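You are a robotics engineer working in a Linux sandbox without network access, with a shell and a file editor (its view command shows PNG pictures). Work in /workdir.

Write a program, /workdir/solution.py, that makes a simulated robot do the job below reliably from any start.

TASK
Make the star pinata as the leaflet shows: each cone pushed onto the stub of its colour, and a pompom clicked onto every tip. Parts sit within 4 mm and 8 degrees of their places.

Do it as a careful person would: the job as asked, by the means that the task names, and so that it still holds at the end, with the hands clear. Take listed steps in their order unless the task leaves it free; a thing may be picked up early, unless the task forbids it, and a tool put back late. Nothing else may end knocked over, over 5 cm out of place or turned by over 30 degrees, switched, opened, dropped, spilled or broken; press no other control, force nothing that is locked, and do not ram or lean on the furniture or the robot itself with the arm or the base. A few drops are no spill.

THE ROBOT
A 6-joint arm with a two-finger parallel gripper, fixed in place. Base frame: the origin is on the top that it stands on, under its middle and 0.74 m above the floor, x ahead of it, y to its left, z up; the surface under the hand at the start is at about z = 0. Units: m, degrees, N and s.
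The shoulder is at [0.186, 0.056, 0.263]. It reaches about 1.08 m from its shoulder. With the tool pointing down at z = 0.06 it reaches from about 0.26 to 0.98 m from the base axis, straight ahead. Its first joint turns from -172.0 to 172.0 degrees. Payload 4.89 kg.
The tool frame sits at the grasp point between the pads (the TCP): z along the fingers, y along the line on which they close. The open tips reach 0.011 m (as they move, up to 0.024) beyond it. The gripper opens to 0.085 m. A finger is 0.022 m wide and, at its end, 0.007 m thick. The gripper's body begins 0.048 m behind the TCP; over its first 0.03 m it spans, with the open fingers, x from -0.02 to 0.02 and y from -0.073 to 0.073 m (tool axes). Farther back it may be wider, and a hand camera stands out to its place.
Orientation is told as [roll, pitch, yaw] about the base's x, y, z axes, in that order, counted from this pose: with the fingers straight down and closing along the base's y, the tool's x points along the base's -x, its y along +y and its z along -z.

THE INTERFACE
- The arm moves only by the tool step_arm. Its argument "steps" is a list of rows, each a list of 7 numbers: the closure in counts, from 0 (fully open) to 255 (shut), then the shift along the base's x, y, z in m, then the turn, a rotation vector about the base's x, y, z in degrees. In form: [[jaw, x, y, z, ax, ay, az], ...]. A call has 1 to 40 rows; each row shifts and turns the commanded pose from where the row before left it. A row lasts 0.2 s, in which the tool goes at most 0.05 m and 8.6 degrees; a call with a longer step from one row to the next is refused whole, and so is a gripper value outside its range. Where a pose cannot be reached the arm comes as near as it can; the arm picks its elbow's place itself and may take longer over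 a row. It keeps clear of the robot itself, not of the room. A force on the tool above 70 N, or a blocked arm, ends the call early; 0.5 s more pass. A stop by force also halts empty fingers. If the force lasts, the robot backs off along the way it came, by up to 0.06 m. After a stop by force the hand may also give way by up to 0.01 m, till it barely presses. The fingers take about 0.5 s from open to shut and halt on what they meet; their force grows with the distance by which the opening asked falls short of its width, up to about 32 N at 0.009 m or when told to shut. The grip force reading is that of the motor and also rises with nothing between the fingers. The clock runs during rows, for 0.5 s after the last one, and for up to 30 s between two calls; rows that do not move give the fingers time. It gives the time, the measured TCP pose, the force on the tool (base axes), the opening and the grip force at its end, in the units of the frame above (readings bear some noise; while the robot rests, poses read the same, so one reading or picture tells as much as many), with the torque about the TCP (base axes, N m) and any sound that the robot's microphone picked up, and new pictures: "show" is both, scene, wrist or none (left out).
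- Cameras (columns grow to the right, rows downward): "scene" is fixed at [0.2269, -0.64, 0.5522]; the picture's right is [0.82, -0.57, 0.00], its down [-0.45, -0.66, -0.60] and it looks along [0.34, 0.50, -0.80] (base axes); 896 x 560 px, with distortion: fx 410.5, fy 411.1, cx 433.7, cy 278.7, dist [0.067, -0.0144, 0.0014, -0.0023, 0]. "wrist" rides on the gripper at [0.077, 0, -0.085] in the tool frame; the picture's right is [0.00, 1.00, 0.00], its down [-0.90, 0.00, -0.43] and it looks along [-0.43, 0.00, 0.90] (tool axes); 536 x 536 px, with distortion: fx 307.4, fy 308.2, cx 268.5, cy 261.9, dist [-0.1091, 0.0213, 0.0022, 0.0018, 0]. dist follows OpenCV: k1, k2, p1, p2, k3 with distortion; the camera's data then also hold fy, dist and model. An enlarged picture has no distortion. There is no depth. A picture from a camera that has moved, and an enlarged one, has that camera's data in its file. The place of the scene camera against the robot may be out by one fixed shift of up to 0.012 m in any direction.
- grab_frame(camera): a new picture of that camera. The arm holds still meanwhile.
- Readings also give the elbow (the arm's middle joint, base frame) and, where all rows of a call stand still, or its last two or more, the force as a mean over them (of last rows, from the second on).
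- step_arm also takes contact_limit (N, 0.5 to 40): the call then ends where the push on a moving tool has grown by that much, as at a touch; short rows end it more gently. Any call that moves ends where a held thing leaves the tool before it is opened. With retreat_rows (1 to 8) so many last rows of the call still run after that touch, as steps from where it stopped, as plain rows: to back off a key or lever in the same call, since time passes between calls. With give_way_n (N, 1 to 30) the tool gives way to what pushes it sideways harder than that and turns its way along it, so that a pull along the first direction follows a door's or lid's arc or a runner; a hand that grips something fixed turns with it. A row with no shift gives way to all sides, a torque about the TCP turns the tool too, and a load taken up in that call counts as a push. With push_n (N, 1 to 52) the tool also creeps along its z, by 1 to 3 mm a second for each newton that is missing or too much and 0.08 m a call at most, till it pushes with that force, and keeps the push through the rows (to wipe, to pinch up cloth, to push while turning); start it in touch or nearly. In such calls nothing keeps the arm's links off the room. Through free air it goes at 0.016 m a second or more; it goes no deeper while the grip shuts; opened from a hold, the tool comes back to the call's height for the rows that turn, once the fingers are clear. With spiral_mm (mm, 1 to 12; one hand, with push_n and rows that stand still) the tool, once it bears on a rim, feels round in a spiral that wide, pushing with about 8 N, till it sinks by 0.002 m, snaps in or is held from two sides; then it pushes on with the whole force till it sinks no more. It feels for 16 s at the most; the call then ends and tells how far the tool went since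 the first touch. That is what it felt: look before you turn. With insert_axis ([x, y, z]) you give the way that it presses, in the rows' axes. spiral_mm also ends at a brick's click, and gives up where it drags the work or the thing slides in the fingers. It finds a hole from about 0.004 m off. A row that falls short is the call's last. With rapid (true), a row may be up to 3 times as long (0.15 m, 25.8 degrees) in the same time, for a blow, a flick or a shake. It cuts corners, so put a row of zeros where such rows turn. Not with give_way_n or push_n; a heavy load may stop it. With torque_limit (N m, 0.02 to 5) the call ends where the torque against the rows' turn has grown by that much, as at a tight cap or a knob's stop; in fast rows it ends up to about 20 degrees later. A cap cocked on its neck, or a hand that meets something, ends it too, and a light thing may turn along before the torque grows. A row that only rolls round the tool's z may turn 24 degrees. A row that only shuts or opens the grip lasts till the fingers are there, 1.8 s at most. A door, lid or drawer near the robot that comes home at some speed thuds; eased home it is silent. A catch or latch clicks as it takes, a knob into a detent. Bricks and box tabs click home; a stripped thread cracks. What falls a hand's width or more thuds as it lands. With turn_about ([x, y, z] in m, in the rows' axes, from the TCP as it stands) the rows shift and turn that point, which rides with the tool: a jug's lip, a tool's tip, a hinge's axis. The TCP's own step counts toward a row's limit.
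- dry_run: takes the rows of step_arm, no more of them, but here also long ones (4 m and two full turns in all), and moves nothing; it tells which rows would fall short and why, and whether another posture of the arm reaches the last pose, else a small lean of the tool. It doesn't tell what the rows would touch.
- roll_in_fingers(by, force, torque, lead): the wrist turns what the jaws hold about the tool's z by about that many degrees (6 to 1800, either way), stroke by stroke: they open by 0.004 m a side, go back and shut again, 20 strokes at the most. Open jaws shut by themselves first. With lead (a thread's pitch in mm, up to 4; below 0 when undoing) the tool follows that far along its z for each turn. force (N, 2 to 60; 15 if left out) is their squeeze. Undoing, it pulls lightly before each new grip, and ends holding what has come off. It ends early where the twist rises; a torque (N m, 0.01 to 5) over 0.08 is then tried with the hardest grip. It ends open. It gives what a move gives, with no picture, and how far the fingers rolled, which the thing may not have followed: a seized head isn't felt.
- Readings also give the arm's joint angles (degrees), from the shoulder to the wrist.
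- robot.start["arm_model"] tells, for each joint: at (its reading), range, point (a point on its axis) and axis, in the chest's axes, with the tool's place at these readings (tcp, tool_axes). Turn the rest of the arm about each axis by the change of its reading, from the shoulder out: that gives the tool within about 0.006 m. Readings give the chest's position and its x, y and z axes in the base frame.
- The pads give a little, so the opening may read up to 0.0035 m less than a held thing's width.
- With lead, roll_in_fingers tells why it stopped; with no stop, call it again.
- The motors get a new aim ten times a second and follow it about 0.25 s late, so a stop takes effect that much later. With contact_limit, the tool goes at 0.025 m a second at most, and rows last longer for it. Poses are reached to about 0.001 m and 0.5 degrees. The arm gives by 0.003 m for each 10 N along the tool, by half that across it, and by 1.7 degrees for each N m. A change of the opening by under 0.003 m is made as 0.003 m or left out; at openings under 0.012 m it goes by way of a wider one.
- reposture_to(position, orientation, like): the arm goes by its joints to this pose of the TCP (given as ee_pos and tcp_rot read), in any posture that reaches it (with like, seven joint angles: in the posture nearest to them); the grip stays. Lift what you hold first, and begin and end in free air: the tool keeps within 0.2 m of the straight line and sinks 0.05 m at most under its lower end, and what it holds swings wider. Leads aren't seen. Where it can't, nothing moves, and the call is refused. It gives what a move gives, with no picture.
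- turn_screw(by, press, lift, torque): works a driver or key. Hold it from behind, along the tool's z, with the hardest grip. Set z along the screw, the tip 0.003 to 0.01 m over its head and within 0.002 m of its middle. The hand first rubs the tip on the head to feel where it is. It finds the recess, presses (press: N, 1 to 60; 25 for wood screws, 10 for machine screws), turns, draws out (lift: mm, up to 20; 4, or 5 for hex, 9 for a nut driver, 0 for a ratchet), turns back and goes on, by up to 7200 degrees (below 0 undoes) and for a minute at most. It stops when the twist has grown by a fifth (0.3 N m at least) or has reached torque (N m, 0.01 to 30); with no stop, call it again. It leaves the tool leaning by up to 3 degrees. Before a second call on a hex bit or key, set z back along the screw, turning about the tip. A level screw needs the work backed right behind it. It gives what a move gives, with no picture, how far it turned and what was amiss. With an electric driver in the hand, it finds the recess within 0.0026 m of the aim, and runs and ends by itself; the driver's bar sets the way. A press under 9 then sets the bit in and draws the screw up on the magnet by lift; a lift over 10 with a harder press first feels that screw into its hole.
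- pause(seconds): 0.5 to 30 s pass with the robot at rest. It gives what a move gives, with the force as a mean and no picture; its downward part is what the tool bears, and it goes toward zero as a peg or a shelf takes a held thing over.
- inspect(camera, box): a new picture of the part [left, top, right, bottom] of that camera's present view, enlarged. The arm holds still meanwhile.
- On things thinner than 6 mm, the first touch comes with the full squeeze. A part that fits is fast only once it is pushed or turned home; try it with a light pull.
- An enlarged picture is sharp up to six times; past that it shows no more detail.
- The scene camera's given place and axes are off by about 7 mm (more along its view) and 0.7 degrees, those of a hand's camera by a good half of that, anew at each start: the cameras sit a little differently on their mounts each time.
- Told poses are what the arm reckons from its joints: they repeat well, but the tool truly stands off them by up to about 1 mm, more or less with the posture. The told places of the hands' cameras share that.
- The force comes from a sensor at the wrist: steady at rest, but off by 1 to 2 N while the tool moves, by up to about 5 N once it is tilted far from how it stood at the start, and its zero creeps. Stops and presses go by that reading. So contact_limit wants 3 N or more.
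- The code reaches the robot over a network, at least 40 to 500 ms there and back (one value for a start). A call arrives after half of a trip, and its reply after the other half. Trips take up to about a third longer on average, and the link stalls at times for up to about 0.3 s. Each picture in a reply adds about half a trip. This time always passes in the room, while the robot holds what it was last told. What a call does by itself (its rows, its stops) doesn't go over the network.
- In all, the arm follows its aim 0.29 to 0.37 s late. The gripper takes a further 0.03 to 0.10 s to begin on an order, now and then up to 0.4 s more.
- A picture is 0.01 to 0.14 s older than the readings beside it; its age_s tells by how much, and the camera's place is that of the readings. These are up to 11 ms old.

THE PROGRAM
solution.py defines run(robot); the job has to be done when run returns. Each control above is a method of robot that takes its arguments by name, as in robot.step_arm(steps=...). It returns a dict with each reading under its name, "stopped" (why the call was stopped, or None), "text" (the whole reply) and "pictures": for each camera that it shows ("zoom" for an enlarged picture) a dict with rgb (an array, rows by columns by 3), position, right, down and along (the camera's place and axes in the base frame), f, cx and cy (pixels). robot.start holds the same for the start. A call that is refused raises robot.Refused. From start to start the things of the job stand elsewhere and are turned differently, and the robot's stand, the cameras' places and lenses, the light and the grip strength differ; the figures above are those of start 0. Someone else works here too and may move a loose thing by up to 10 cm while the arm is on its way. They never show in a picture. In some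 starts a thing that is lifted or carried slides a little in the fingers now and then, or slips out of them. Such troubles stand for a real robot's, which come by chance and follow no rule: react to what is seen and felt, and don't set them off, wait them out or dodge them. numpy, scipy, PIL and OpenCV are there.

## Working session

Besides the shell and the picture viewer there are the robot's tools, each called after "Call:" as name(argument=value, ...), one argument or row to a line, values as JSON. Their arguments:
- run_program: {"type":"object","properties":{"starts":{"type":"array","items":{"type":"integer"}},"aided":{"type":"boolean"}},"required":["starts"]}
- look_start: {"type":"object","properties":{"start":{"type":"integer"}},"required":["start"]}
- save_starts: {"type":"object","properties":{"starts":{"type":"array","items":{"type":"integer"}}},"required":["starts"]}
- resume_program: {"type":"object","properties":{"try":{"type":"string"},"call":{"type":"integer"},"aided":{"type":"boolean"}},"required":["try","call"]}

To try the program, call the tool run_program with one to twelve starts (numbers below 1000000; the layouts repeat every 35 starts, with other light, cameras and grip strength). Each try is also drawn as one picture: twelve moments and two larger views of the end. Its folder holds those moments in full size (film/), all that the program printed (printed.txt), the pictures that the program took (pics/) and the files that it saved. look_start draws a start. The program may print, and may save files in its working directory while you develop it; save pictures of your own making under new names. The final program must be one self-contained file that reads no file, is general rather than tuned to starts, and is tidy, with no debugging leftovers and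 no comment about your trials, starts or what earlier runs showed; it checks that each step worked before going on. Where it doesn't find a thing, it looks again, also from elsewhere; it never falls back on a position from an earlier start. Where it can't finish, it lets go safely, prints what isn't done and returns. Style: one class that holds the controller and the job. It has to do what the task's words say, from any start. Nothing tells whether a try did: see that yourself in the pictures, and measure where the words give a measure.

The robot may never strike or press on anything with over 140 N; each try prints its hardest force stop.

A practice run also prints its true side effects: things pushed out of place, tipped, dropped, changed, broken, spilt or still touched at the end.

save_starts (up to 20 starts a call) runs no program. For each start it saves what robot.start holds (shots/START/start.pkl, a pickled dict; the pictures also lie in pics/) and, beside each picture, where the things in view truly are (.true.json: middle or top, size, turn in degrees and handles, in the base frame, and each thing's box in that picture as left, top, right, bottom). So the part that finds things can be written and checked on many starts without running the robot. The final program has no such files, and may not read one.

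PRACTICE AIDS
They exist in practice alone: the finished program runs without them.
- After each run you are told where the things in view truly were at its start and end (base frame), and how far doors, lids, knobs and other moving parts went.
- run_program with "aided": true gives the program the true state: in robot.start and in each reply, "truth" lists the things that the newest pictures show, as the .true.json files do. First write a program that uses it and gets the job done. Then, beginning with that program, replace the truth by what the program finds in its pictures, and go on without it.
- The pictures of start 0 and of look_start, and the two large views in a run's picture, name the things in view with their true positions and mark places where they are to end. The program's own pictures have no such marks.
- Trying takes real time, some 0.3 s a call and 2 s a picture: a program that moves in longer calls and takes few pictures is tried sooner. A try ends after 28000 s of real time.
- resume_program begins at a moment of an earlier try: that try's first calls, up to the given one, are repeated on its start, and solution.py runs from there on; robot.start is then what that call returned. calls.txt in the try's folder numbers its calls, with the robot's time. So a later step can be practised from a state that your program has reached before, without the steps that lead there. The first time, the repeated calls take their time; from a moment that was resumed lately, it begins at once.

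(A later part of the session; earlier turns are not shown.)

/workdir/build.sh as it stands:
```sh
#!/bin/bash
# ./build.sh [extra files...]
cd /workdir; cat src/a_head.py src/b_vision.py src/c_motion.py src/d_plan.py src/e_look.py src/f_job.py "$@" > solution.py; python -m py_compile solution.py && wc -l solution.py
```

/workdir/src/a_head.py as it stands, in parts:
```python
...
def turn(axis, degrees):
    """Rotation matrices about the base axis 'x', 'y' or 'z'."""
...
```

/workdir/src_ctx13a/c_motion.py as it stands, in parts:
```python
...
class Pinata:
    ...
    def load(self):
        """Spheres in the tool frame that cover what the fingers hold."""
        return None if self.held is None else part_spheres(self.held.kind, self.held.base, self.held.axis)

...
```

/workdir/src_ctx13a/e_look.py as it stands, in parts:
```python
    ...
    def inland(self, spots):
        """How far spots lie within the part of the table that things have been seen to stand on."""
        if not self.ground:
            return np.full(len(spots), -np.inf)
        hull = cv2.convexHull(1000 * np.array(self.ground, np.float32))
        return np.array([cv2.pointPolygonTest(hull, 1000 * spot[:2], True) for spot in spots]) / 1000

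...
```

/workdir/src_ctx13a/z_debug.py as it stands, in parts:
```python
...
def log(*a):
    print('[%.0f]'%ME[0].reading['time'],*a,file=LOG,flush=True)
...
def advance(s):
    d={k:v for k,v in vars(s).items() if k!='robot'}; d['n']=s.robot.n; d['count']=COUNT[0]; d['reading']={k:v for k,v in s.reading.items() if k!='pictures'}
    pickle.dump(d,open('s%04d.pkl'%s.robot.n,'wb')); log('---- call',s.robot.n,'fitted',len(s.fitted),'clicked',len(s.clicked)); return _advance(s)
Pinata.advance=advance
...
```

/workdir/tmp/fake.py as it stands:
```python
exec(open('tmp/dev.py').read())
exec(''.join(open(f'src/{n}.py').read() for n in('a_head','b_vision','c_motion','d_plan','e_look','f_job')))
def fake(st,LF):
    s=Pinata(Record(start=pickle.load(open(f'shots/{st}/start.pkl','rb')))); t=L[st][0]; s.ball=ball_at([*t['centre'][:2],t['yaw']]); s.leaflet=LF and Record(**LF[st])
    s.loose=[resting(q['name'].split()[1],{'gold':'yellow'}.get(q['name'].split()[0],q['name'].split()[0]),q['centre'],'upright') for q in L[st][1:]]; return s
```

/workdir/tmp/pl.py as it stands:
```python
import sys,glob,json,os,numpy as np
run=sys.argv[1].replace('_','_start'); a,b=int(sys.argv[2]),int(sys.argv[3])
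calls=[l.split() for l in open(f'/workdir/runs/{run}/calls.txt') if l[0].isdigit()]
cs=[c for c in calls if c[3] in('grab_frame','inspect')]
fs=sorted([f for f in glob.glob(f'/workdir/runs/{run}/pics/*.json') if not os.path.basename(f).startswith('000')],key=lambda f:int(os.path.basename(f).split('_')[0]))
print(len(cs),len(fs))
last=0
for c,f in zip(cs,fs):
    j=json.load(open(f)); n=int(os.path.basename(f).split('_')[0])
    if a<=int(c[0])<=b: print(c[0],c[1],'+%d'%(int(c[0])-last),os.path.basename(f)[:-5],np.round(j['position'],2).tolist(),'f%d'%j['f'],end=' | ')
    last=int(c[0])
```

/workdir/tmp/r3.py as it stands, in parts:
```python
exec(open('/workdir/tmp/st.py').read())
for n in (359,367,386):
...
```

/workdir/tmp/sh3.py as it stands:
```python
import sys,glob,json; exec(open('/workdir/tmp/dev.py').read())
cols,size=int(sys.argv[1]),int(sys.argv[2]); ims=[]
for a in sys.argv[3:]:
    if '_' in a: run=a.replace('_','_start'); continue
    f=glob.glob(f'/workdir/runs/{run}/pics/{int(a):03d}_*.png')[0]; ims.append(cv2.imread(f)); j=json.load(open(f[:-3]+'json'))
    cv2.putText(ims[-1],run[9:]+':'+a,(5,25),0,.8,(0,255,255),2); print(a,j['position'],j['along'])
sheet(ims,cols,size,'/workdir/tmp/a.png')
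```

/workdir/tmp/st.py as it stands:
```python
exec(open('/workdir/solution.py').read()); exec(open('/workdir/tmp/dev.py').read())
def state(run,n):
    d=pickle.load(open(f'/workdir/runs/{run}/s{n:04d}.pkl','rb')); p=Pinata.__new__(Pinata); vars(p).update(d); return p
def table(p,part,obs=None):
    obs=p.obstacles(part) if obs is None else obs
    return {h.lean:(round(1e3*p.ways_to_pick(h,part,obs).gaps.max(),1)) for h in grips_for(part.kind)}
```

View /workdir/runs/067_start165/film.png

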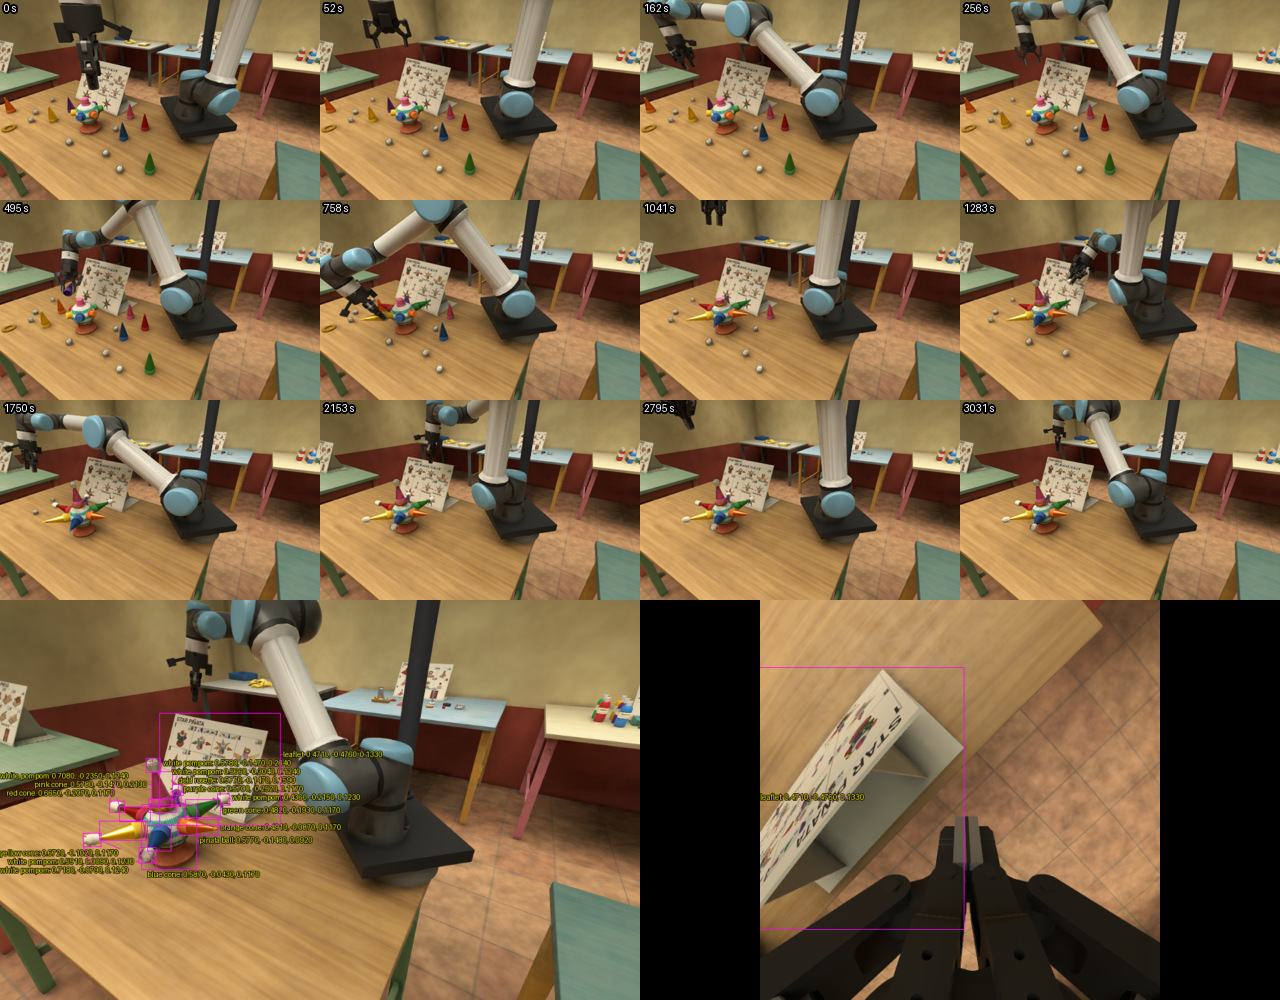

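```bash
cd /workdir && sed -i "s/np.round(j\['position'\],2).tolist(),'f%d'%j\['f'\]/'%.2f,%.2f,%.2f'%tuple(j['position'])/; s/print(c\[0\],c\[1\],/print(c[0],/" tmp/pl.py && python tmp/pl.py 067_165 520 900 | sed 's/_wrist/w/g; s/_zoom/z/g'; echo; echo; python tmp/pl.py 067_150 640 1060 | sed 's/_wrist/w/g; s/_zoom/z/g'
```

```text
452 452
548 +29 598w 0.58,-0.14,0.62 | 550 +2 600z 0.58,-0.14,0.62 | 553 +3 603w 0.39,-0.02,0.39 | 556 +3 606z 0.41,0.06,0.17 | 568 +12 619z 0.40,0.01,0.16 | 571 +3 622z 0.50,0.08,0.21 | 574 +3 625z 0.67,0.07,0.20 | 576 +2 627z 0.67,0.07,0.20 | 604 +28 656w 0.58,-0.14,0.62 | 606 +2 658z 0.58,-0.14,0.62 | 609 +3 661w 0.97,-0.24,0.36 | 612 +3 664z 0.99,-0.21,0.18 | 624 +12 676z 1.00,-0.20,0.14 | 627 +3 680z 0.62,-0.21,0.33 | 630 +3 683z 0.53,-0.09,0.33 | 632 +2 685z 0.53,-0.09,0.33 | 664 +32 718w 0.58,-0.14,0.62 | 666 +2 720z 0.58,-0.14,0.62 | 669 +3 723w 0.34,-0.19,0.39 | 672 +3 726z 0.37,-0.12,0.17 | 681 +9 735z 0.35,-0.16,0.16 | 684 +3 738z 0.49,-0.10,0.34 | 687 +3 741z 0.66,-0.06,0.34 | 689 +2 743z 0.66,-0.06,0.34 | 714 +25 769w 0.58,-0.14,0.62 | 716 +2 771z 0.58,-0.14,0.62 | 719 +3 774w 0.43,-0.08,0.37 | 721 +2 776z 0.43,-0.08,0.37 | 724 +3 779z 0.39,-0.12,0.19 | 733 +9 788z 0.42,-0.09,0.16 | 736 +3 792z 0.54,-0.05,0.42 | 739 +3 795z 0.57,-0.23,0.42 | 741 +2 797z 0.57,-0.23,0.42 | 762 +21 818w 0.58,-0.14,0.62 | 764 +2 820z 0.58,-0.14,0.62 | 807 +43 864w 0.58,-0.14,0.62 | 809 +2 866z 0.58,-0.14,0.62 | 812 +3 869w 0.42,0.17,0.37 | 814 +2 871z 0.42,0.17,0.37 | 817 +3 874z 0.47,0.15,0.19 | 829 +12 886z 0.43,0.17,0.16 | 832 +3 889z 0.26,-0.21,0.22 | 835 +3 892z 0.32,-0.29,0.25 | 837 +2 895z 0.32,-0.29,0.25 | 861 +24 919w 0.58,-0.14,0.62 | 863 +2 921z 0.58,-0.14,0.62 | 873 +10 931w 0.58,-0.14,0.62 | 875 +2 933z 0.58,-0.14,0.62 | 878 +3 936w 0.48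,0.08,0.37 | 880 +2 938z 0.48,0.08,0.37 | 883 +3 941z 0.46,0.12,0.19 | 891 +8 950z 0.47,0.09,0.16 | 894 +3 953z 0.54,-0.44,0.23 | 897 +3 956z 0.67,-0.46,0.12 | 899 +2 958z 0.67,-0.46,0.12 | 

237 237
650 +29 702w 0.61,-0.31,0.62 | 652 +2 704z 0.61,-0.31,0.62 | 655 +3 707w 0.51,-0.45,0.37 | 657 +2 709z 0.51,-0.45,0.37 | 660 +3 712z 0.46,-0.47,0.19 | 668 +8 720z 0.50,-0.45,0.16 | 671 +3 723z 0.66,-0.39,0.42 | 674 +3 726z 0.53,-0.28,0.42 | 676 +2 728z 0.53,-0.28,0.42 | 701 +25 754w 0.61,-0.31,0.62 | 703 +2 756z 0.61,-0.31,0.62 | 738 +35 791w 0.61,-0.31,0.62 | 740 +2 794z 0.61,-0.31,0.62 | 743 +3 797w 0.96,-0.38,0.37 | 745 +2 799z 0.96,-0.38,0.37 | 748 +3 802z 0.92,-0.41,0.19 | 751 +3 805w 0.61,-0.31,0.62 | 753 +2 807z 0.61,-0.31,0.62 | 756 +3 810w 0.63,-0.51,0.37 | 758 +2 812z 0.63,-0.51,0.37 | 761 +3 815z 0.61,-0.56,0.19 | 773 +12 827z 0.63,-0.52,0.16 | 776 +3 830z 0.39,-0.10,0.24 | 779 +3 833z 0.49,-0.02,0.22 | 781 +2 835z 0.49,-0.02,0.22 | 806 +25 861w 0.61,-0.31,0.62 | 808 +2 863z 0.61,-0.31,0.62 | 818 +10 873w 0.61,-0.31,0.62 | 820 +2 875z 0.61,-0.31,0.62 | 823 +3 878w 0.09,-0.43,0.37 | 825 +2 881z 0.09,-0.43,0.37 | 828 +3 884z 0.09,-0.48,0.19 | 840 +12 896z 0.09,-0.44,0.16 | 843 +3 899z 0.31,-0.41,0.21 | 846 +3 902z 0.29,-0.25,0.16 | 848 +2 904z 0.29,-0.25,0.16 | 868 +20 924w 0.61,-0.31,0.62 | 870 +2 926z 0.61,-0.31,0.62 | 876 +6 933w 0.61,-0.31,0.62 | 878 +2 935z 0.61,-0.31,0.62 | 881 +3 938w 0.67,-0.53,0.35 | 883 +2 940z 0.67,-0.53,0.35 | 886 +3 943z 0.64,-0.48,0.18 | 898 +12 955z 0.66,-0.43,0.16 | 902 +4 959z 0.82,-0.07,0.18 | 905 +3 962z 0.68,-0.01,0.20 | 907 +2 964z 0.68,-0.01,0.20 | 931 +24 989w 0.61,-0.31,0.62 | 933 +2 991z 0.61,-0.31,0.62 | 939 +6 997w 0.61,-0.31,0.62 | 941 +2 999z 0.61,-0.31,0.62 | 944 +3 1002w 0.69,-0.41,0.35 | 946 +2 1004z 0.69,-0.41,0.35 |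 949 +3 1007z 0.60,-0.49,0.18 | 958 +9 1016z 0.58,-0.44,0.16 | 961 +3 1019z 0.56,-0.63,0.18 | 964 +3 1022z 0.43,-0.56,0.20 | 966 +2 1024z 0.43,-0.56,0.20 | 990 +24 1049w 0.61,-0.31,0.62 | 992 +2 1051z 0.61,-0.31,0.62 | 1002 +10 1061w 0.61,-0.31,0.62 | 1004 +2 1063z 0.61,-0.31,0.62 | 1007 +3 1066w 0.75,-0.37,0.37 | 1009 +2 1068z 0.75,-0.37,0.37 | 1012 +3 1071z 0.74,-0.45,0.17 | 1022 +10 1082z 0.75,-0.40,0.16 | 1025 +3 1085z 0.91,-0.31,0.24 | 1028 +3 1088z 0.91,-0.21,0.17 | 1030 +2 1090z 0.91,-0.21,0.17 | 1051 +21 1111w 0.61,-0.31,0.62 | 1053 +2 1113z 0.61,-0.31,0.62 | 
```

```bash
cd /workdir && python tmp/pl.py 067_165 900 1130 | sed 's/_wrist/w/g; s/_zoom/z/g'; echo; echo; python tmp/pl.py 067_150 1054 1210 | sed 's/_wrist/w/g; s/_zoom/z/g'
```

```text
452 452
920 +21 979w 0.59,-0.13,0.62 | 922 +2 981z 0.59,-0.13,0.62 | 929 +7 988w 0.59,-0.13,0.62 | 931 +2 991z 0.59,-0.13,0.62 | 934 +3 994w 0.64,-0.04,0.37 | 936 +2 996z 0.64,-0.04,0.37 | 939 +3 999z 0.68,0.00,0.19 | 951 +12 1011z 0.65,-0.03,0.16 | 955 +4 1015z 0.86,-0.27,0.22 | 958 +3 1018z 0.80,-0.39,0.12 | 960 +2 1020z 0.80,-0.39,0.12 | 984 +24 1045w 0.59,-0.13,0.62 | 986 +2 1047z 0.59,-0.13,0.62 | 996 +10 1057w 0.59,-0.13,0.62 | 998 +2 1059z 0.59,-0.13,0.62 | 1001 +3 1062w 0.88,-0.28,0.37 | 1003 +2 1064z 0.88,-0.28,0.37 | 1006 +3 1067z 0.86,-0.32,0.19 | 1018 +12 1079z 0.88,-0.29,0.16 | 1021 +3 1082z 0.91,-0.08,0.16 | 1027 +6 1088w 0.59,-0.12,0.62 | 1029 +2 1090z 0.59,-0.12,0.62 | 1032 +3 1093w 0.79,-0.06,0.42 | 1035 +3 1096w 0.57,-0.06,0.42 | 1038 +3 1099w 0.58,0.15,0.42 | 1041 +3 1102w 1.00,-0.06,0.42 | 1044 +3 1106w 0.79,-0.27,0.42 | 1047 +3 1109w 0.58,-0.27,0.42 | 1061 +14 1123w 0.58,-0.40,0.62 | 1064 +3 1126w 0.80,-0.31,0.61 | 1067 +3 1129w 0.89,-0.09,0.62 | 1070 +3 1132w 0.58,-0.09,0.62 | 1073 +3 1135w 0.49,-0.62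,0.61 | 1076 +3 1138w 0.27,-0.40,0.62 | 1079 +3 1141w 0.58,0.22,0.62 | 1082 +3 1144w 0.27,0.22,0.62 | 1085 +3 1147w 0.68,-0.37,0.58 | 1088 +3 1150w 0.58,-0.27,0.58 | 1091 +3 1154w 0.59,-0.12,0.62 | 1093 +2 1156z 0.59,-0.12,0.62 | 1096 +3 1159w 0.79,0.10,0.42 | 1099 +3 1162w 0.79,-0.11,0.42 | 1102 +3 1165w 0.58,0.10,0.42 | 1105 +3 1168w 0.58,-0.11,0.42 | 1108 +3 1171w 1.00,-0.11,0.42 | 1111 +3 1174w 0.79,-0.32,0.42 | 1114 +3 1177w 0.58,-0.32,0.42 | 1117 +3 1180w 0.37,0.10,0.42 | 1120 +3 1183w 0.37,-0.11,0.42 | 1123 +3 1186w 0.37,0.31,0.42 | 1126 +3 1189w 0.37,-0.32,0.42 | 1129 +3 1192w 0.79,-0.53,0.42 | 

237 237
1063 +10 1123w 0.61,-0.31,0.62 | 1065 +2 1125z 0.61,-0.31,0.62 | 1068 +3 1128w 0.98,-0.33,0.36 | 1070 +2 1130z 0.98,-0.33,0.36 | 1073 +3 1134w 0.61,-0.31,0.62 | 1075 +2 1136z 0.61,-0.31,0.62 | 1078 +3 1139w 0.99,-0.28,0.36 | 1080 +2 1141z 0.99,-0.28,0.36 | 1083 +3 1144w 0.61,-0.31,0.62 | 1085 +2 1146z 0.61,-0.31,0.62 | 1088 +3 1149w 0.97,-0.33,0.36 | 1090 +2 1151z 0.97,-0.33,0.36 | 1093 +3 1154w 0.61,-0.31,0.62 | 1095 +2 1156z 0.61,-0.31,0.62 | 1098 +3 1159w 0.84,-0.35,0.42 | 1101 +3 1162w 0.99,-0.28,0.36 | 1103 +2 1164z 0.99,-0.28,0.36 | 1106 +3 1167w 0.61,-0.31,0.62 | 1108 +2 1169z 0.61,-0.31,0.62 | 1111 +3 1172w 0.89,-0.45,0.42 | 1114 +3 1175w 0.99,-0.37,0.36 | 1116 +2 1177z 0.99,-0.37,0.36 | 1119 +3 1180w 0.61,-0.31,0.62 | 1121 +2 1182z 0.61,-0.31,0.62 | 1124 +3 1185w 0.85,-0.28,0.42 | 1127 +3 1188w 0.97,-0.33,0.36 | 1129 +2 1190z 0.97,-0.33,0.36 | 1132 +3 1194w 0.61,-0.31,0.62 | 1134 +2 1196z 0.61,-0.31,0.62 | 1137 +3 1199w 0.82,-0.32,0.42 | 1140 +3 1202w 0.97,-0.33,0.36 | 1142 +2 1204z 0.97,-0.33,0.36 | 1145 +3 1207w 0.61,-0.31,0.62 | 1147 +2 1209z 0.61,-0.31,0.62 | 1150 +3 1212w 0.92,-0.43,0.42 | 1153 +3 1215w 0.99,-0.37,0.36 | 1155 +2 1217z 0.99,-0.37,0.36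 | 1158 +3 1220w 0.61,-0.31,0.62 | 1160 +2 1222z 0.61,-0.31,0.62 | 1163 +3 1225w 0.93,-0.25,0.42 | 1166 +3 1228w 0.99,-0.28,0.36 | 1168 +2 1230z 0.99,-0.28,0.36 | 1171 +3 1233w 0.61,-0.31,0.62 | 1173 +2 1235z 0.61,-0.31,0.62 | 1176 +3 1238w 0.84,-0.37,0.42 | 1179 +3 1241w 0.98,-0.33,0.36 | 1181 +2 1243z 0.98,-0.33,0.36 | 1184 +3 1246w 0.61,-0.31,0.62 | 1186 +2 1248z 0.61,-0.31,0.62 | 1189 +3 1251w 0.80,-0.35,0.42 | 1192 +3 1254w 0.99,-0.28,0.36 | 1194 +2 1256z 0.99,-0.28,0.36 | 1197 +3 1260w 0.61,-0.31,0.62 | 1199 +2 1262z 0.61,-0.31,0.62 | 1202 +3 1265w 0.79,-0.36,0.42 | 1205 +3 1268w 0.99,-0.37,0.36 | 1207 +2 1270z 0.99,-0.37,0.36 | 
```

```bash
cd /workdir && python tmp/sh3.py 4 330 067_150 802 1128 1130 1141 067_165 1079 1082 1088 1093 067_146 745 748 751 753
```

```text
802 [0.9202, -0.4084, 0.1862] [0.2194, 0.178, -0.9593]
1128 [0.9766, -0.3275, 0.3631] [-0.0366, -0.075, -0.9965]
1130 [0.9766, -0.3275, 0.3631] [-0.0366, -0.0749, -0.9965]
1141 [0.9928, -0.2833, 0.3629] [-0.0879, -0.2012, -0.9756]
1079 [0.8754, -0.2895, 0.1608] [0.1415, 0.2434, -0.9596]
1082 [0.9143, -0.0806, 0.1554] [-0.8253, -0.3856, -0.4125]
1088 [0.5888, -0.1234, 0.6174] [-0.2105, 0.081, -0.9742]
1093 [0.7854, -0.0638, 0.4197] [-0.224, -0.0038, -0.9746]
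745 [0.69, -0.4491, 0.1609] [-0.24, -0.1418, -0.9604]
748 [0.6041, -0.5593, 0.1819] [-0.3363, 0.8514, -0.4027]
751 [0.4395, -0.6181, 0.1558] [-0.3398, 0.8486, -0.4053]
753 [0.4395, -0.6181, 0.1558] [-0.3398, 0.8486, -0.4054]
```

View /workdir/tmp/a.png

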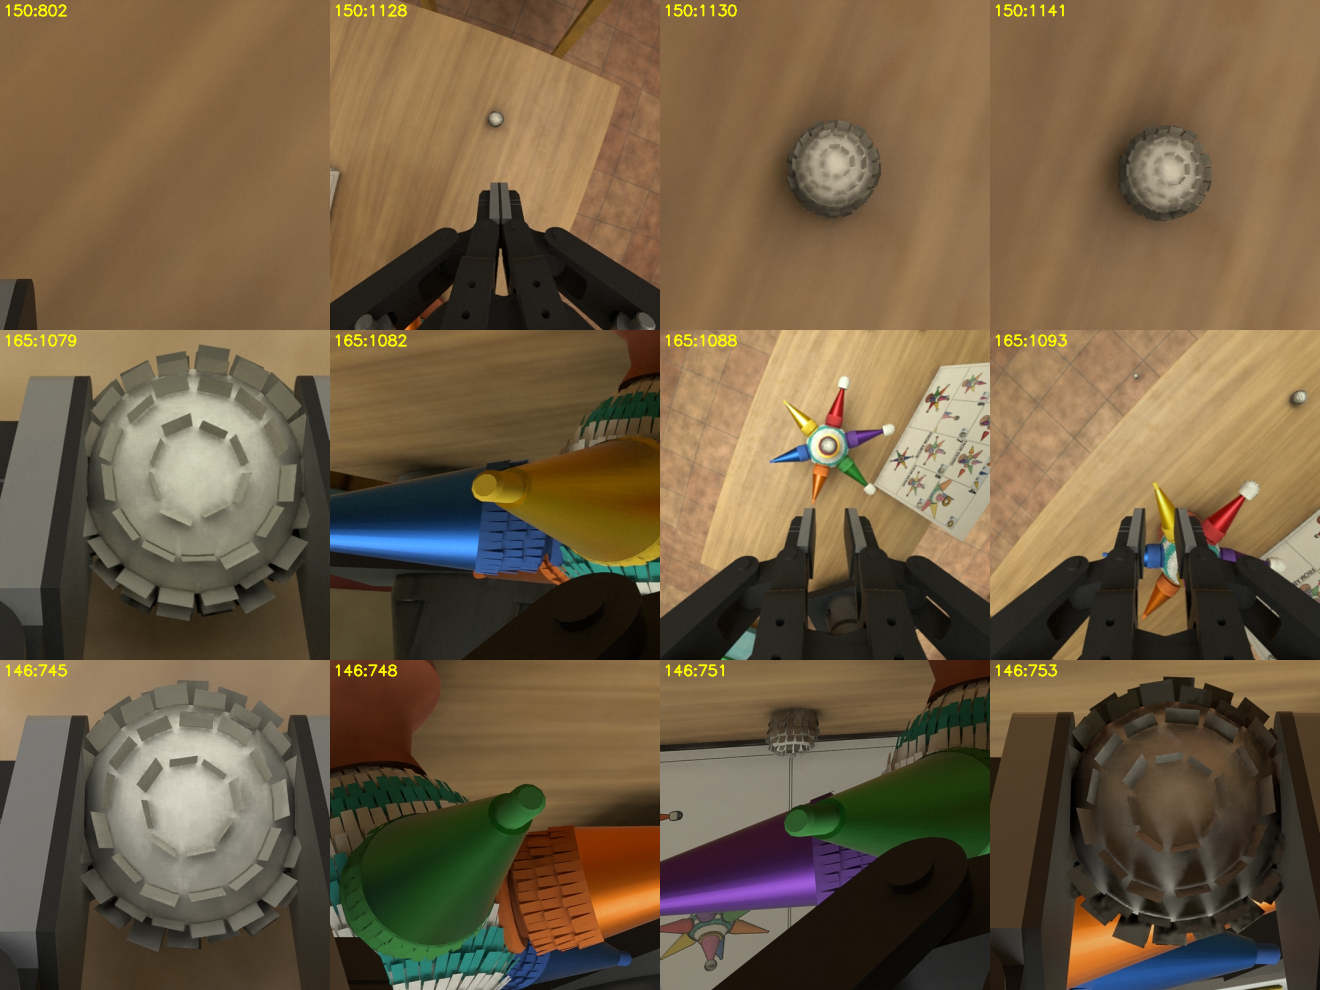

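```bash
cd /workdir && ./build.sh && cat > tmp/drops.py <<'EOF'
exec(open('/workdir/tmp/st.py').read())
import glob,re,os
for f in sorted(glob.glob('/workdir/runs/0[4-6]*/log.txt')):
    L=open(f).read().split('\n'); run=f.split('/')[-2]
    for i,l in enumerate(L):
        if 'SETBACK' in l and 'slipped' in l:
            kind=re.search(r'the (\w+) has',l).group(1)
            nxt=next((int(m.split()[3]) for m in L[i:] if '---- call' in m),None)
            prev=[m for m in L[:i] if re.search(r'\] (pick \(|fit \(|set_down)|slide|fit_piece|rings',m)][-4:]
            pk=[m for m in L[:i] if '] pick (' in m][-1]
            try: p=state(run,nxt)
            except Exception as e: print(run,'no state'); continue
            old=[q.spot for q in p.loose]
            later=[int(m.split()[3]) for m in L[i:] if '---- call' in m][1:4]
            new=None
            for n in later:
                for q in state(run,n).loose:
                    if q.kind==kind and all(np.linalg.norm(q.spot-o)>0.02 for o in old): new=new or q
            if new is None:
                for m in L[i:i+60]:
                    g=re.search(r"pick \('%s', '\w+', '(\w+)', \[(.*?), (.*?)\]"%kind,m)
                    if g and all(np.linalg.norm(np.array([float(g[2]),float(g[3])])/1e3-o)>0.02 for o in old): new=Record(spot=np.array([float(g[2]),float(g[3])])/1e3,posture=g[1]); break
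            t=int(l[1:l.index(']')]); t0=int(pk[1:pk.index(']')])
            print(run,kind,'lost at',p.lost.round(3),'inland %.3f'%p.inland([p.lost])[0],'ball d %.2f'%np.linalg.norm((p.lost-p.ball.centre)[:2]),'->',new and (new.posture,round(float(np.linalg.norm(new.spot-p.lost[:2])),3)),'|',prev[-1].split(']')[1].split()[0])
EOF
python tmp/drops.py 2>&1 | cut -c1-170; ls runs | sed 's/_.*//' | uniq -c | tail -22 | tr '\n' ' '
```

```text
2057 solution.py
046_start16 cone lost at [ 0.584 -0.272  0.126] inland 0.210 ball d 0.18 -> ('lying', 0.034) | fit_piece
046_start16 cone lost at [ 0.584 -0.227  0.062] inland 0.191 ball d 0.20 -> ('lying', 0.011) | pick
046_start17 cone lost at [0.628 0.042 0.18 ] inland 0.167 ball d 0.12 -> ('lying', 0.073) | fit_piece
046_start17 cone lost at [0.658 0.065 0.09 ] inland 0.155 ball d 0.15 -> ('lying', 0.11) | fit_piece
046_start17 pompom lost at [0.774 0.007 0.227] inland 0.027 ball d 0.27 -> ('upright', 0.133) | rings
046_start17 pompom lost at [0.717 0.05  0.167] inland 0.098 ball d 0.21 -> ('upright', 0.111) | rings
046_start46 cone lost at [ 0.426 -0.522  0.228] inland 0.114 ball d 0.06 -> ('lying', 0.068) | fit_piece
046_start46 cone lost at [ 0.487 -0.443  0.09 ] inland 0.059 ball d 0.16 -> ('lying', 0.04) | pick
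046_start46 rosette lost at [ 0.29  -0.792  0.124] inland 0.136 ball d 0.26 -> ('upright', 0.037) | fit_piece
046_start46 pompom lost at [ 0.202 -0.673  0.149] inland 0.133 ball d 0.21 -> ('upright', 0.061) | rings
046_start5 pompom lost at [ 0.592 -0.119  0.066] inland 0.101 ball d 0.17 -> ('upright', 0.026) | rings
046_start5 pompom lost at [ 0.507 -0.064  0.168] inland 0.118 ball d 0.21 -> ('upright', 0.112) | rings
046_start9 cone lost at [ 0.423 -0.233  0.182] inland 0.218 ball d 0.12 -> ('lying', 0.057) | fit_piece
046_start9 pompom lost at [ 0.36  -0.384  0.048] inland 0.111 ball d 0.21 -> ('upright', 0.017) | pick
046_start9 cone lost at [ 0.282 -0.309  0.062] inland 0.113 ball d 0.25 -> ('upright', 0.017) | fit_piece
046_start9 pompom lost at [ 0.379 -0.288  0.228] inland 0.196 ball d 0.15 -> None | rings
048_start12 pompom lost at [ 0.707 -0.317  0.091] inland 0.171 ball d 0.24 -> ('upright', 0.031) | rings
048_start14 pompom lost at [ 0.181 -0.805  0.052] inland 0.037 ball d 0.28 -> ('upright', 0.013) | pick
048_start15 cone lost at [ 0.437 -0.538  0.14 ] inland 0.127 ball d 0.13 -> ('lying', 0.054) | fit_piece
048_start15 pompom lost at [ 0.456 -0.092  0.126] inland 0.068 ball d 0.20 -> ('lying', 0.061) | rings
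048_start15 pompom lost at [ 0.543 -0.454  0.124] inland 0.021 ball d 0.21 -> ('lying', 0.061) | rings
048_start15 pompom lost at [ 0.348 -0.526  0.145] inland 0.216 ball d 0.23 -> ('lying', 0.151) | rings
048_start18 cone lost at [ 0.824 -0.287  0.125] inland 0.119 ball d 0.27 -> ('lying', 0.119) | fit_piece
048_start18 pompom lost at [ 0.757 -0.263  0.1  ] inland 0.164 ball d 0.22 -> ('lying', 0.029) | rings
048_start18 pompom lost at [ 0.396 -0.129  0.063] inland 0.116 ball d 0.27 -> ('upright', 0.011) | rings
048_start8 pompom lost at [ 0.751 -0.275  0.172] inland 0.134 ball d 0.20 -> ('upright', 0.061) | rings
049_start55 pompom lost at [ 0.897 -0.322  0.1  ] inland 0.058 ball d 0.32 -> ('lying', 0.152) | rings
049_start68 pompom lost at [ 0.296 -0.532  0.067] inland 0.032 ball d 0.33 -> ('upright', 0.074) | rings
052_start11 cone lost at [ 0.232 -0.457  0.109] inland 0.190 ball d 0.16 -> ('lying', 0.115) | fit_piece
052_start16 cone lost at [ 0.406 -0.456  0.154] inland 0.034 ball d 0.12 -> ('upright', 0.064) | fit_piece
052_start16 rosette lost at [ 0.433 -0.367  0.241] inland 0.122 ball d 0.04 -> None | fit_piece
052_start17 pompom lost at [ 0.459 -0.15   0.044] inland 0.130 ball d 0.25 -> ('upright', 0.016) | pick
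052_start17 cone lost at [0.422 0.142 0.15 ] inland 0.213 ball d 0.15 -> ('lying', 0.153) | fit_piece
052_start17 pompom lost at [0.656 0.115 0.186] inland 0.185 ball d 0.18 -> ('upright', 0.062) | rings
052_start17 pompom lost at [ 0.701 -0.03   0.149] inland 0.067 ball d 0.21 -> ('upright', 0.016) | rings
052_start5 pompom lost at [ 0.348 -0.217  0.041] inland 0.155 ball d 0.17 -> ('upright', 0.123) | pick
052_start5 cone lost at [ 0.624 -0.262  0.17 ] inland 0.173 ball d 0.12 -> ('lying', 0.149) | fit_piece
052_start9 cone lost at [ 0.358 -0.262  0.197] inland 0.163 ball d 0.15 -> ('lying', 0.141) | fit_piece
052_start9 rosette lost at [ 0.467 -0.22   0.233] inland 0.252 ball d 0.06 -> None | fit_piece
056_start78 pompom lost at [ 0.832 -0.207  0.052] inland 0.196 ball d 0.28 -> ('upright', 0.011) | rings
056_start85 pompom lost at [ 0.233 -0.361  0.165] inland 0.127 ball d 0.20 -> ('lying', 0.066) | rings
058_start92 cone lost at [0.198 0.422 0.123] inland 0.217 ball d 0.19 -> ('upright', 0.054) | fit_piece
058_start97 pompom lost at [ 0.347 -0.813  0.077] inland 0.091 ball d 0.35 -> ('upright', 0.064) | rings
058_start97 pompom lost at [ 0.392 -0.632  0.26 ] inland 0.126 ball d 0.17 -> ('upright', 0.178) | rings
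061_start110 cone lost at [ 0.308 -0.304  0.139] inland 0.115 ball d 0.20 -> ('upright', 0.103) | fit_piece
063_start124 pompom lost at [ 0.803 -0.225  0.056] inland 0.077 ball d 0.27 -> ('upright', 0.064) | pick
065_start131 pompom lost at [ 0.397 -0.356  0.181] inland 0.131 ball d 0.15 -> ('lying', 0.127) | rings
065_start147 pompom lost at [ 0.904 -0.504  0.224] inland 0.002 ball d 0.36 -> None | pick
065_start147 pompom lost at [ 0.787 -0.288  0.058] inland 0.137 ball d 0.22 -> ('upright', 0.007) | pick
068_start146 pompom lost at [ 0.634 -0.322  0.125] inland 0.206 ball d 0.23 -> ('lying', 0.078) | rings
      8 047       5 048       6 049       1 050       7 051       5 052      12 053       1 054       1 055      12 056       1 057      12 058      12 059       1 060       2 061       1 062      12 063       1 064      12 065       1 066      12 067       4 068 
```

```bash
cd /workdir && ls shots | tr '\n' ' '; ls shots/0 shots/0/pics; python - <<'EOF'
import json
j=json.load(open('/workdir/shots/0/pics/000_scene.true.json')); 
print([ (t.get('name'),) for t in (j if isinstance(j,list) else j.get('things',j))])
print(open('/workdir/shots/0/pics/000_scene.json').read()[:700])
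EOF
cat tmp/ksim.py | head -90; cat src/x_exp.py | head -50
```

```text
0 1 10 11 12 13 14 15 16 17 18 19 2 20 21 22 23 24 25 26 27 28 29 3 30 31 32 33 34 4 5 6 7 8 9 shots/0:
pics
start.pkl

shots/0/pics:
000_scene.json
000_scene.png
000_scene.true.json
000_wrist.json
000_wrist.png
000_wrist.true.json
[('pinata ball',), ('red cone',), ('yellow cone',), ('blue cone',), ('orange cone',), ('green cone',), ('purple cone',), ('pink cone',), ('gold rosette',), ('white pompom',), ('white pompom',), ('white pompom',), ('white pompom',), ('white pompom',), ('white pompom',), ('white pompom',)]
{"position": [0.2269, -0.64, 0.5522], "right": [0.8218, -0.5697, 0.0], "down": [-0.454, -0.655, -0.6041], "along": [0.3441, 0.4964, -0.7969], "f": 410.5, "cx": 433.7, "cy": 278.7, "fy": 411.1, "dist": [0.067, -0.0144, 0.0014, -0.0023, 0], "model": "radial", "age_s": 0.029}
# kinematic simulation with faked vision: finds planning dead ends
import sys,time,pickle,traceback
exec(open('/workdir/tmp/fake.py').read())
LF=pickle.load(open('/workdir/tmp/leaflets2.pkl','rb'))
class Bot:
    class Refused(Exception): pass
    def __init__(b,st):
        b.start=pickle.load(open(f'/workdir/shots/{st}/start.pkl','rb')); b.tcp=np.array(b.start['ee_pos'],float)
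        b.axes=Rotation.from_euler('xyz',b.start['tcp_rot'],degrees=True).as_matrix()@TOOL_DOWN; b.t=0; b.w=.0853; b.grip=None; b.calls=0; b.bad=0
        b.q=np.delete(np.array(b.start['joint angles'],float),2)
    def reading(b):
        q=joint_angles(b.tcp,b.axes)
        if np.isnan(q).any(): b.bad+=1; b.sim.ev('NAN POSE',[f.name for f in traceback.extract_stack()[-7:-2]])
        else: b.q=q
        held=b.grip and b.w<GRIPS[b.grip].width
        return {'time':b.t,'ee_pos':b.tcp.copy(),'tcp_rot':Rotation.from_matrix(b.axes@TOOL_DOWN).as_euler('xyz',degrees=True),'gripper_width':GRIPS[b.grip].width if held else b.w,'grip_force':8. if held else 0.,'joint angles':np.insert(b.q,2,0),'wrist_force':[0,0,0],'stopped':None,'text':''}
    def step_arm(b,steps,**k):
        b.calls+=1
        for r in steps:
            b.w=FULL_OPENING*(1-r[0]/255); b.tcp=b.tcp+r[1:4]; b.axes=Rotation.from_rotvec(r[4:],degrees=True).as_matrix()@b.axes; b.t+=.2
        b.t+=.5; return b.reading()
    def pause(b,seconds): b.t+=seconds; return b.reading()
import os; DROP=float(os.environ.get('DROP',0))
def examine(view,part,others):
    t=getattr(part,'true',part); return Record(**{k:getattr(t,k) for k in 'kind colour base axis spot posture bearing'.split()})
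def refit(views,part,*a): return part,1.
def refit_ball(views,ball,*a): return ball,1.
class Sim(Pinata):
    def __init__(s,st,seed,kick=0.):
        b=Bot(st); super().__init__(b); b.sim=s; s.st=st; s.events=[]; s.rng=np.random.default_rng(100*seed+st); s.kick=kick; s.slow=0
        t=L[st][0]; s.ball=ball_at([*t['centre'][:2],t['yaw']]); s.leaflet=Record(**LF[st]); s.calibrated=True
        s.loose=[resting(q['name'].split()[1],{'gold':'yellow'}.get(q['name'].split()[0],q['name'].split()[0]),q['centre'],'upright') for q in L[st][1:]]
        corners = s.leaflet.foot + [(-0.2, 0, 0), (0.2, 0, 0), (0, 0.15, 0)] @ turn("z", s.leaflet.bearing).T
        s.ground = [point[:2] for point in (*corners, *(s.ball.centre + 0.053 * direction(range(0, 360, 30))))]
        for part in s.loose: s.ground += [part.spot + step[:2] for step in 0.02 * direction(range(0, 360, 90))]
        for k,c in s.missing():
            for _ in range(999):
                p=s.rng.choice(s.free_spots(s.ball.centre,.04))
                if np.linalg.norm((p-s.ball.centre)[:2])>.13 and min(np.linalg.norm(p[:2]-q.spot) for q in s.loose)>.08: break
            s.loose.append(resting(k,c,p,'upright'))
        for p in s.loose: p.score,p.range,p.time=.9,.6,0
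    def ev(s,*a): s.events.append((len(s.fitted),)+a)
    def picture(s,*a): s.robot.t+=1; return Record()
    def take_stock(s,v):
        for p in s.loose:
            if np.linalg.norm(p.spot-s.tcp[:2])<.25: p.range,p.time=.4,s.reading['time']
    def survey(s,*a): return []
    def look_at_ball(s):
        if s.rng.random()<s.kick: s.disturb()
        s.look_down_on(s.ball.centre,0.52 if s.fitted else 0.44)
    def disturb(s):
        for _ in range(50):
            g=Record(centre=s.ball.centre+s.rng.uniform(.03,.1)*direction(s.rng.uniform(0,360)),bearing=s.ball.bearing+s.rng.uniform(-15,15))
            if not s.barring(g,[s.leaflet]+s.loose) and s.inland([g.centre])[0]>.03: s.ev('kick',*(1e3*(g.centre-s.ball.centre)[:2]).astype(int).tolist()); s.ball=g; return
    def check_star(s,v): pass
    def stands_proud(s,v,stub): return False
    def measure_held(s): pass
    def pick(s,part,held,stub=None):
        s.robot.grip=part.kind; s.ev('pick',part.kind,held.lean); super().pick(part,held,stub)
    def swing_leaflet(s,l,t):
        s.ev('SWING',t); g=swung_back(l,s.swung,t); s.robot.grip=None; super().swing_leaflet(l,t); s.leaflet=g
    def measure_seat(s,stub,tcp,axes):
        seat=seat_of(s.ball,s.held.kind,stub)
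        for place in s.sight_poses(tcp,axes,seat): s.travel(place,axes)
        if s.rng.random()<DROP: s.drop()
        return seat
    def drop(s):
        h=s.held; s.held=None; s.robot.grip=None
        for _ in range(200):
            spot=s.tcp[:2]+s.rng.normal(0,.07,2); p=resting(h.kind,h.colour,spot,'upright' if h.kind=='rosette' else 'inverted' if h.kind=='pompom' and s.rng.random()<.25 else 'lying',s.rng.uniform(0,360))
            S=part_spheres(p.kind,p.base,p.axis); O=kit_spheres(s.ball,set(),s.loose)
            if s.inland([spot])[0]>0 and (leaflet_distance(s.leaflet,S[:,:3])-S[:,3]).min()>0 and (np.linalg.norm(S[:,None,:3]-O[:,:3],axis=-1)-O[:,3]-S[:,3:]).min()>-.003: break
        p.score,p.range,p.time=.9,.6,0; p.true=Record(**vars(p)); s.ev('drop',h.kind,p.posture[:3],round(1e3*np.linalg.norm(spot-s.ball.centre[:2])))
        if h.kind=='pompom': vars(p).update(vars(resting(p.kind,p.colour,p.spot,'upright')))
        s.loose.append(p); raise Setback('not clicked')
    def push_on(s,seat,axes,limit):
        s.settle(seat.end-seat.depth*seat.axis-axes@s.held.base,axes); return True
    def set_down(s,*a): s.ev('DOWN',s.held.kind,s.held.stub); super().set_down(*a)
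    def press_top(s): super().press_top(); s.sounds='snap'
    def tap(s,stub):
        super().tap(stub); ax=stub_end(s.ball,stub)[1]*(1,1,0)
        g=Record(centre=s.ball.centre-s.rng.uniform(.005,.02)*ax,bearing=s.ball.bearing+s.rng.normal(0,1.5)); s.ball=g
        if s.rng.random()<.8: s.sounds='snap'
    def shift_ball(s,g,w):
        s.robot.grip='ball' if s.top_is_bare() else None; s.ev('SHIFT' if s.top_is_bare() else 'TURN',round(1e3*np.linalg.norm(g.centre-s.ball.centre)),round(g.bearing-s.ball.bearing)); super().shift_ball(g,w)
    def make_room(s):
        t=time.process_time()
        try: return super().make_room()
        finally: s.slow=max(s.slow,time.process_time()-t)
_sb=Setback.__init__; CUR=[None]
import pickle
class Pinata:
    def __init__(self, robot):
        self.robot=robot; self.reading=robot.start; self.aim=(self.tcp,self.axes); self.opening=self.reading['gripper_width']
        self.parts={}; self.ball=None; self.leaflet=None; self.held=None; self.sounds=''; self.random=np.random.default_rng(0)
    def trace(self,*a): print('[%.0f]'%self.reading['time'],*[str(x).replace('\n',' | ')[:600] for x in a])
    def truth(self,show=()):
        T={}
        for c in('scene','wrist'):
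            for t in self.robot.grab_frame(camera=c)['truth']: T[(t['name'],tuple(t['centre']))]=t
        for t in T.values():
            if any(s in t['name'] for s in show) and (t['centre'][2]>0.06 or t['tilt']): print('    ',t['name'],t['centre'],t['yaw'],t['tilt'],t['foot_top_z'])
        return list(T.values())
    def shot(self,name,X=None,half=0.1,cam='wrist'):
        r=self.robot.grab_frame(camera=cam); p=r['pictures'][cam]
        if X is not None:
            d=np.asarray(X)-p['position']; z=d@p['along']; u=np.array([p['cx']+p['f']*(d@p['right'])/z,p['cy']+p['f']*(d@p['down'])/z]); h=half*p['f']/z
            r=self.robot.inspect(camera=cam,box=[int(max(0,u[0]-h)),int(max(0,u[1]-h)),int(u[0]+h),int(u[1]+h)]); p=r['pictures']['zoom']
        cv2.imwrite(name+'.png',p['rgb'][:,:,::-1]); pickle.dump((p,{k:v for k,v in self.reading.items() if k!='pictures'},r.get('truth')),open(name+'.pkl','wb'))
    def fine(self,p,R):
        for i in range(3):
            self.glide(self.aim[0]+p-self.tcp,R)
            if np.linalg.norm(p-self.tcp)<0.0004: break
    def take(self,name,al,op,shut):
        part=self.parts[name]; psi=np.arange(0,360,10.); R=turn('z',psi)@turn('y',al)@TOOL_DOWN
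        p=part.base+[0,0,0.018]-0.011*R[...,2]
        g=np.minimum(*[self.clearance(joint_angles(p-k*R[...,2],R),op,without=[name]) for k in(0,0.06)]); i=np.argmax(g); p,R=p[i],R[i]
        self.opening=op; assert self.travel(p-0.06*R[:,2],R); self.glide(p,R); self.fine(p,R); self.set_fingers(shut)
        print('took',name,psi[i],g[i].round(3),(self.tcp-p).round(4),self.reading['gripper_width'],self.reading['grip_force'])
        o=self.axes.T@(part.base-self.tcp); o[1]=0
        self.held=Record(kind=part.kind,base=o,axis=self.axes.T@UP); part.state='held'; self.glide(p+[0,0,0.06])
    def bring(self,base,axis,back):
        R=frame_along(axis,UP if abs(axis[2])<.9 else [-1,0,0])@frame_along(self.held.axis,[0,0,-1]).T; p=base-R@self.held.base
        assert self.travel(p+(back+0.03)*axis,R); self.glide(p+back*axis,R); self.fine(p+back*axis,R); return p,R
    def probe(self,d,n,tag):
        F0=np.array(self.robot.pause(seconds=0.5)['wrist_force']); p0=self.tcp; out=[]
        for i in range(n):
            self.glide(self.aim[0]+d); F=np.array(self.reading['wrist_force'])-F0; out.append('%.1f:%.1f/%.1f%s'%(1000*(self.tcp-p0)@unit(d),-F@unit(d),np.linalg.norm(np.cross(F,unit(d))),self.reading.get('heard','')))
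        print(tag,' '.join(out))
    def setup(self,T):
        n=0
        for t in T:
            c=np.array(t['centre'])
            if 'ball' in t['name']: self.ball=Record(centre=np.array([c[0],c[1],BALL_HEIGHT]),axes=turn('z',t['yaw']))
            else:
                kind=t['name'].split()[1]; name=t['name'].split()[0] if kind=='cone' else kind
                if kind=='pompom': name='pompom %d'%n; n+=1
                self.parts[name]=Record(kind=kind,base=np.array([c[0],c[1],t['foot_top_z'][0]]),axis=UP,state='loose')
```

```bash
cd /workdir && sed -n 91,140p tmp/ksim.py; cat > tmp/tab.py <<'EOF'
exec(open('/workdir/tmp/st.py').read())
import json
LF=pickle.load(open('/workdir/tmp/leaflets2.pkl','rb'))
ims=[]
for st in [int(a) for a in sys.argv[1:]]:
    lf=Record(**LF[st]); j=json.load(open(f'/workdir/shots/{st}/pics/000_scene.json')); im=cv2.imread(f'/workdir/shots/{st}/pics/000_scene.png')
    A=turn('z',lf.bearing); u,v=np.meshgrid(np.arange(-0.8,0.8,0.004),np.arange(0.4,-0.6,-0.004))
    P=lf.foot+np.stack([u,v,0*u],-1)@A.T
    R=np.column_stack([j['right'],j['down'],j['along']]); loc=(P-j['position'])@R; ok=loc[...,2]>0.05
    px=cv2.projectPoints(loc.reshape(-1,3),np.zeros(3),np.zeros(3),np.array([[j['f'],0,j['cx']],[0,j['fy'],j['cy']],[0,0,1]],float),np.array(j['dist'],float))[0].reshape(*u.shape,2).astype(np.float32)
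    px[~ok|(np.abs(loc[...,:2]).max(-1)>1.4*loc[...,2])]=-1
    o=cv2.remap(im,px[...,0],px[...,1],cv2.INTER_LINEAR)
    for x in np.arange(-0.8,0.8,0.2): cv2.line(o,(int((x+.8)/.004),0),(int((x+.8)/.004),250),(255,255,0),1)
    for y in np.arange(-0.6,0.4,0.2): cv2.line(o,(0,int((.4-y)/.004)),(400,int((.4-y)/.004)),(255,255,0),1)
    cv2.putText(o,str(st),(5,20),0,.7,(0,255,255),2); ims.append(o)
cv2.imwrite('/workdir/tmp/a.png',np.vstack([np.hstack(ims[i:i+3]) for i in range(0,len(ims),3)]))
EOF
sed -i '1i import sys' tmp/tab.py; python tmp/tab.py 0 1 2 4 5 6 10 11 25 30 7 12
```

```text
def sbinit(e,*a):
    _sb(e,*a)
    if 'not clicked' not in a[0] and 'otherwise' not in a[0]: CUR[0].ev('SB',a[0],[f.name for f in traceback.extract_stack()[-4:-1]])
Setback.__init__=sbinit
def one(st,seed,kick):
    s=Sim(st,seed,kick); CUR[0]=s; t=time.process_time()
    try: s.make()
    except Exception: traceback.print_exc()
    ev=[e for e in s.events if e[1]!='pick']
    print(st,seed,'OK ' if not s.steps_left() else 'FAIL','cpu %.0f slow %.0f t %.0f'%(time.process_time()-t,s.slow,s.robot.t),list(dict.fromkeys(map(str,ev)))[:11] if not s.steps_left() else s.events[-30:],len(ev),flush=True); return s
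if __name__=='__main__':
    kick=float(sys.argv[1]); seed=int(sys.argv[2])
    for st in map(int,sys.argv[3:]): one(st,seed,kick)Traceback (most recent call last):
  File "/workdir/tmp/tab.py", line 7, in <module>
    lf=Record(**LF[st]); j=json.load(open(f'/workdir/shots/{st}/pics/000_scene.json')); im=cv2.imread(f'/workdir/shots/{st}/pics/000_scene.png')
TypeError: types.SimpleNamespace() argument after ** must be a mapping, not NoneType
```

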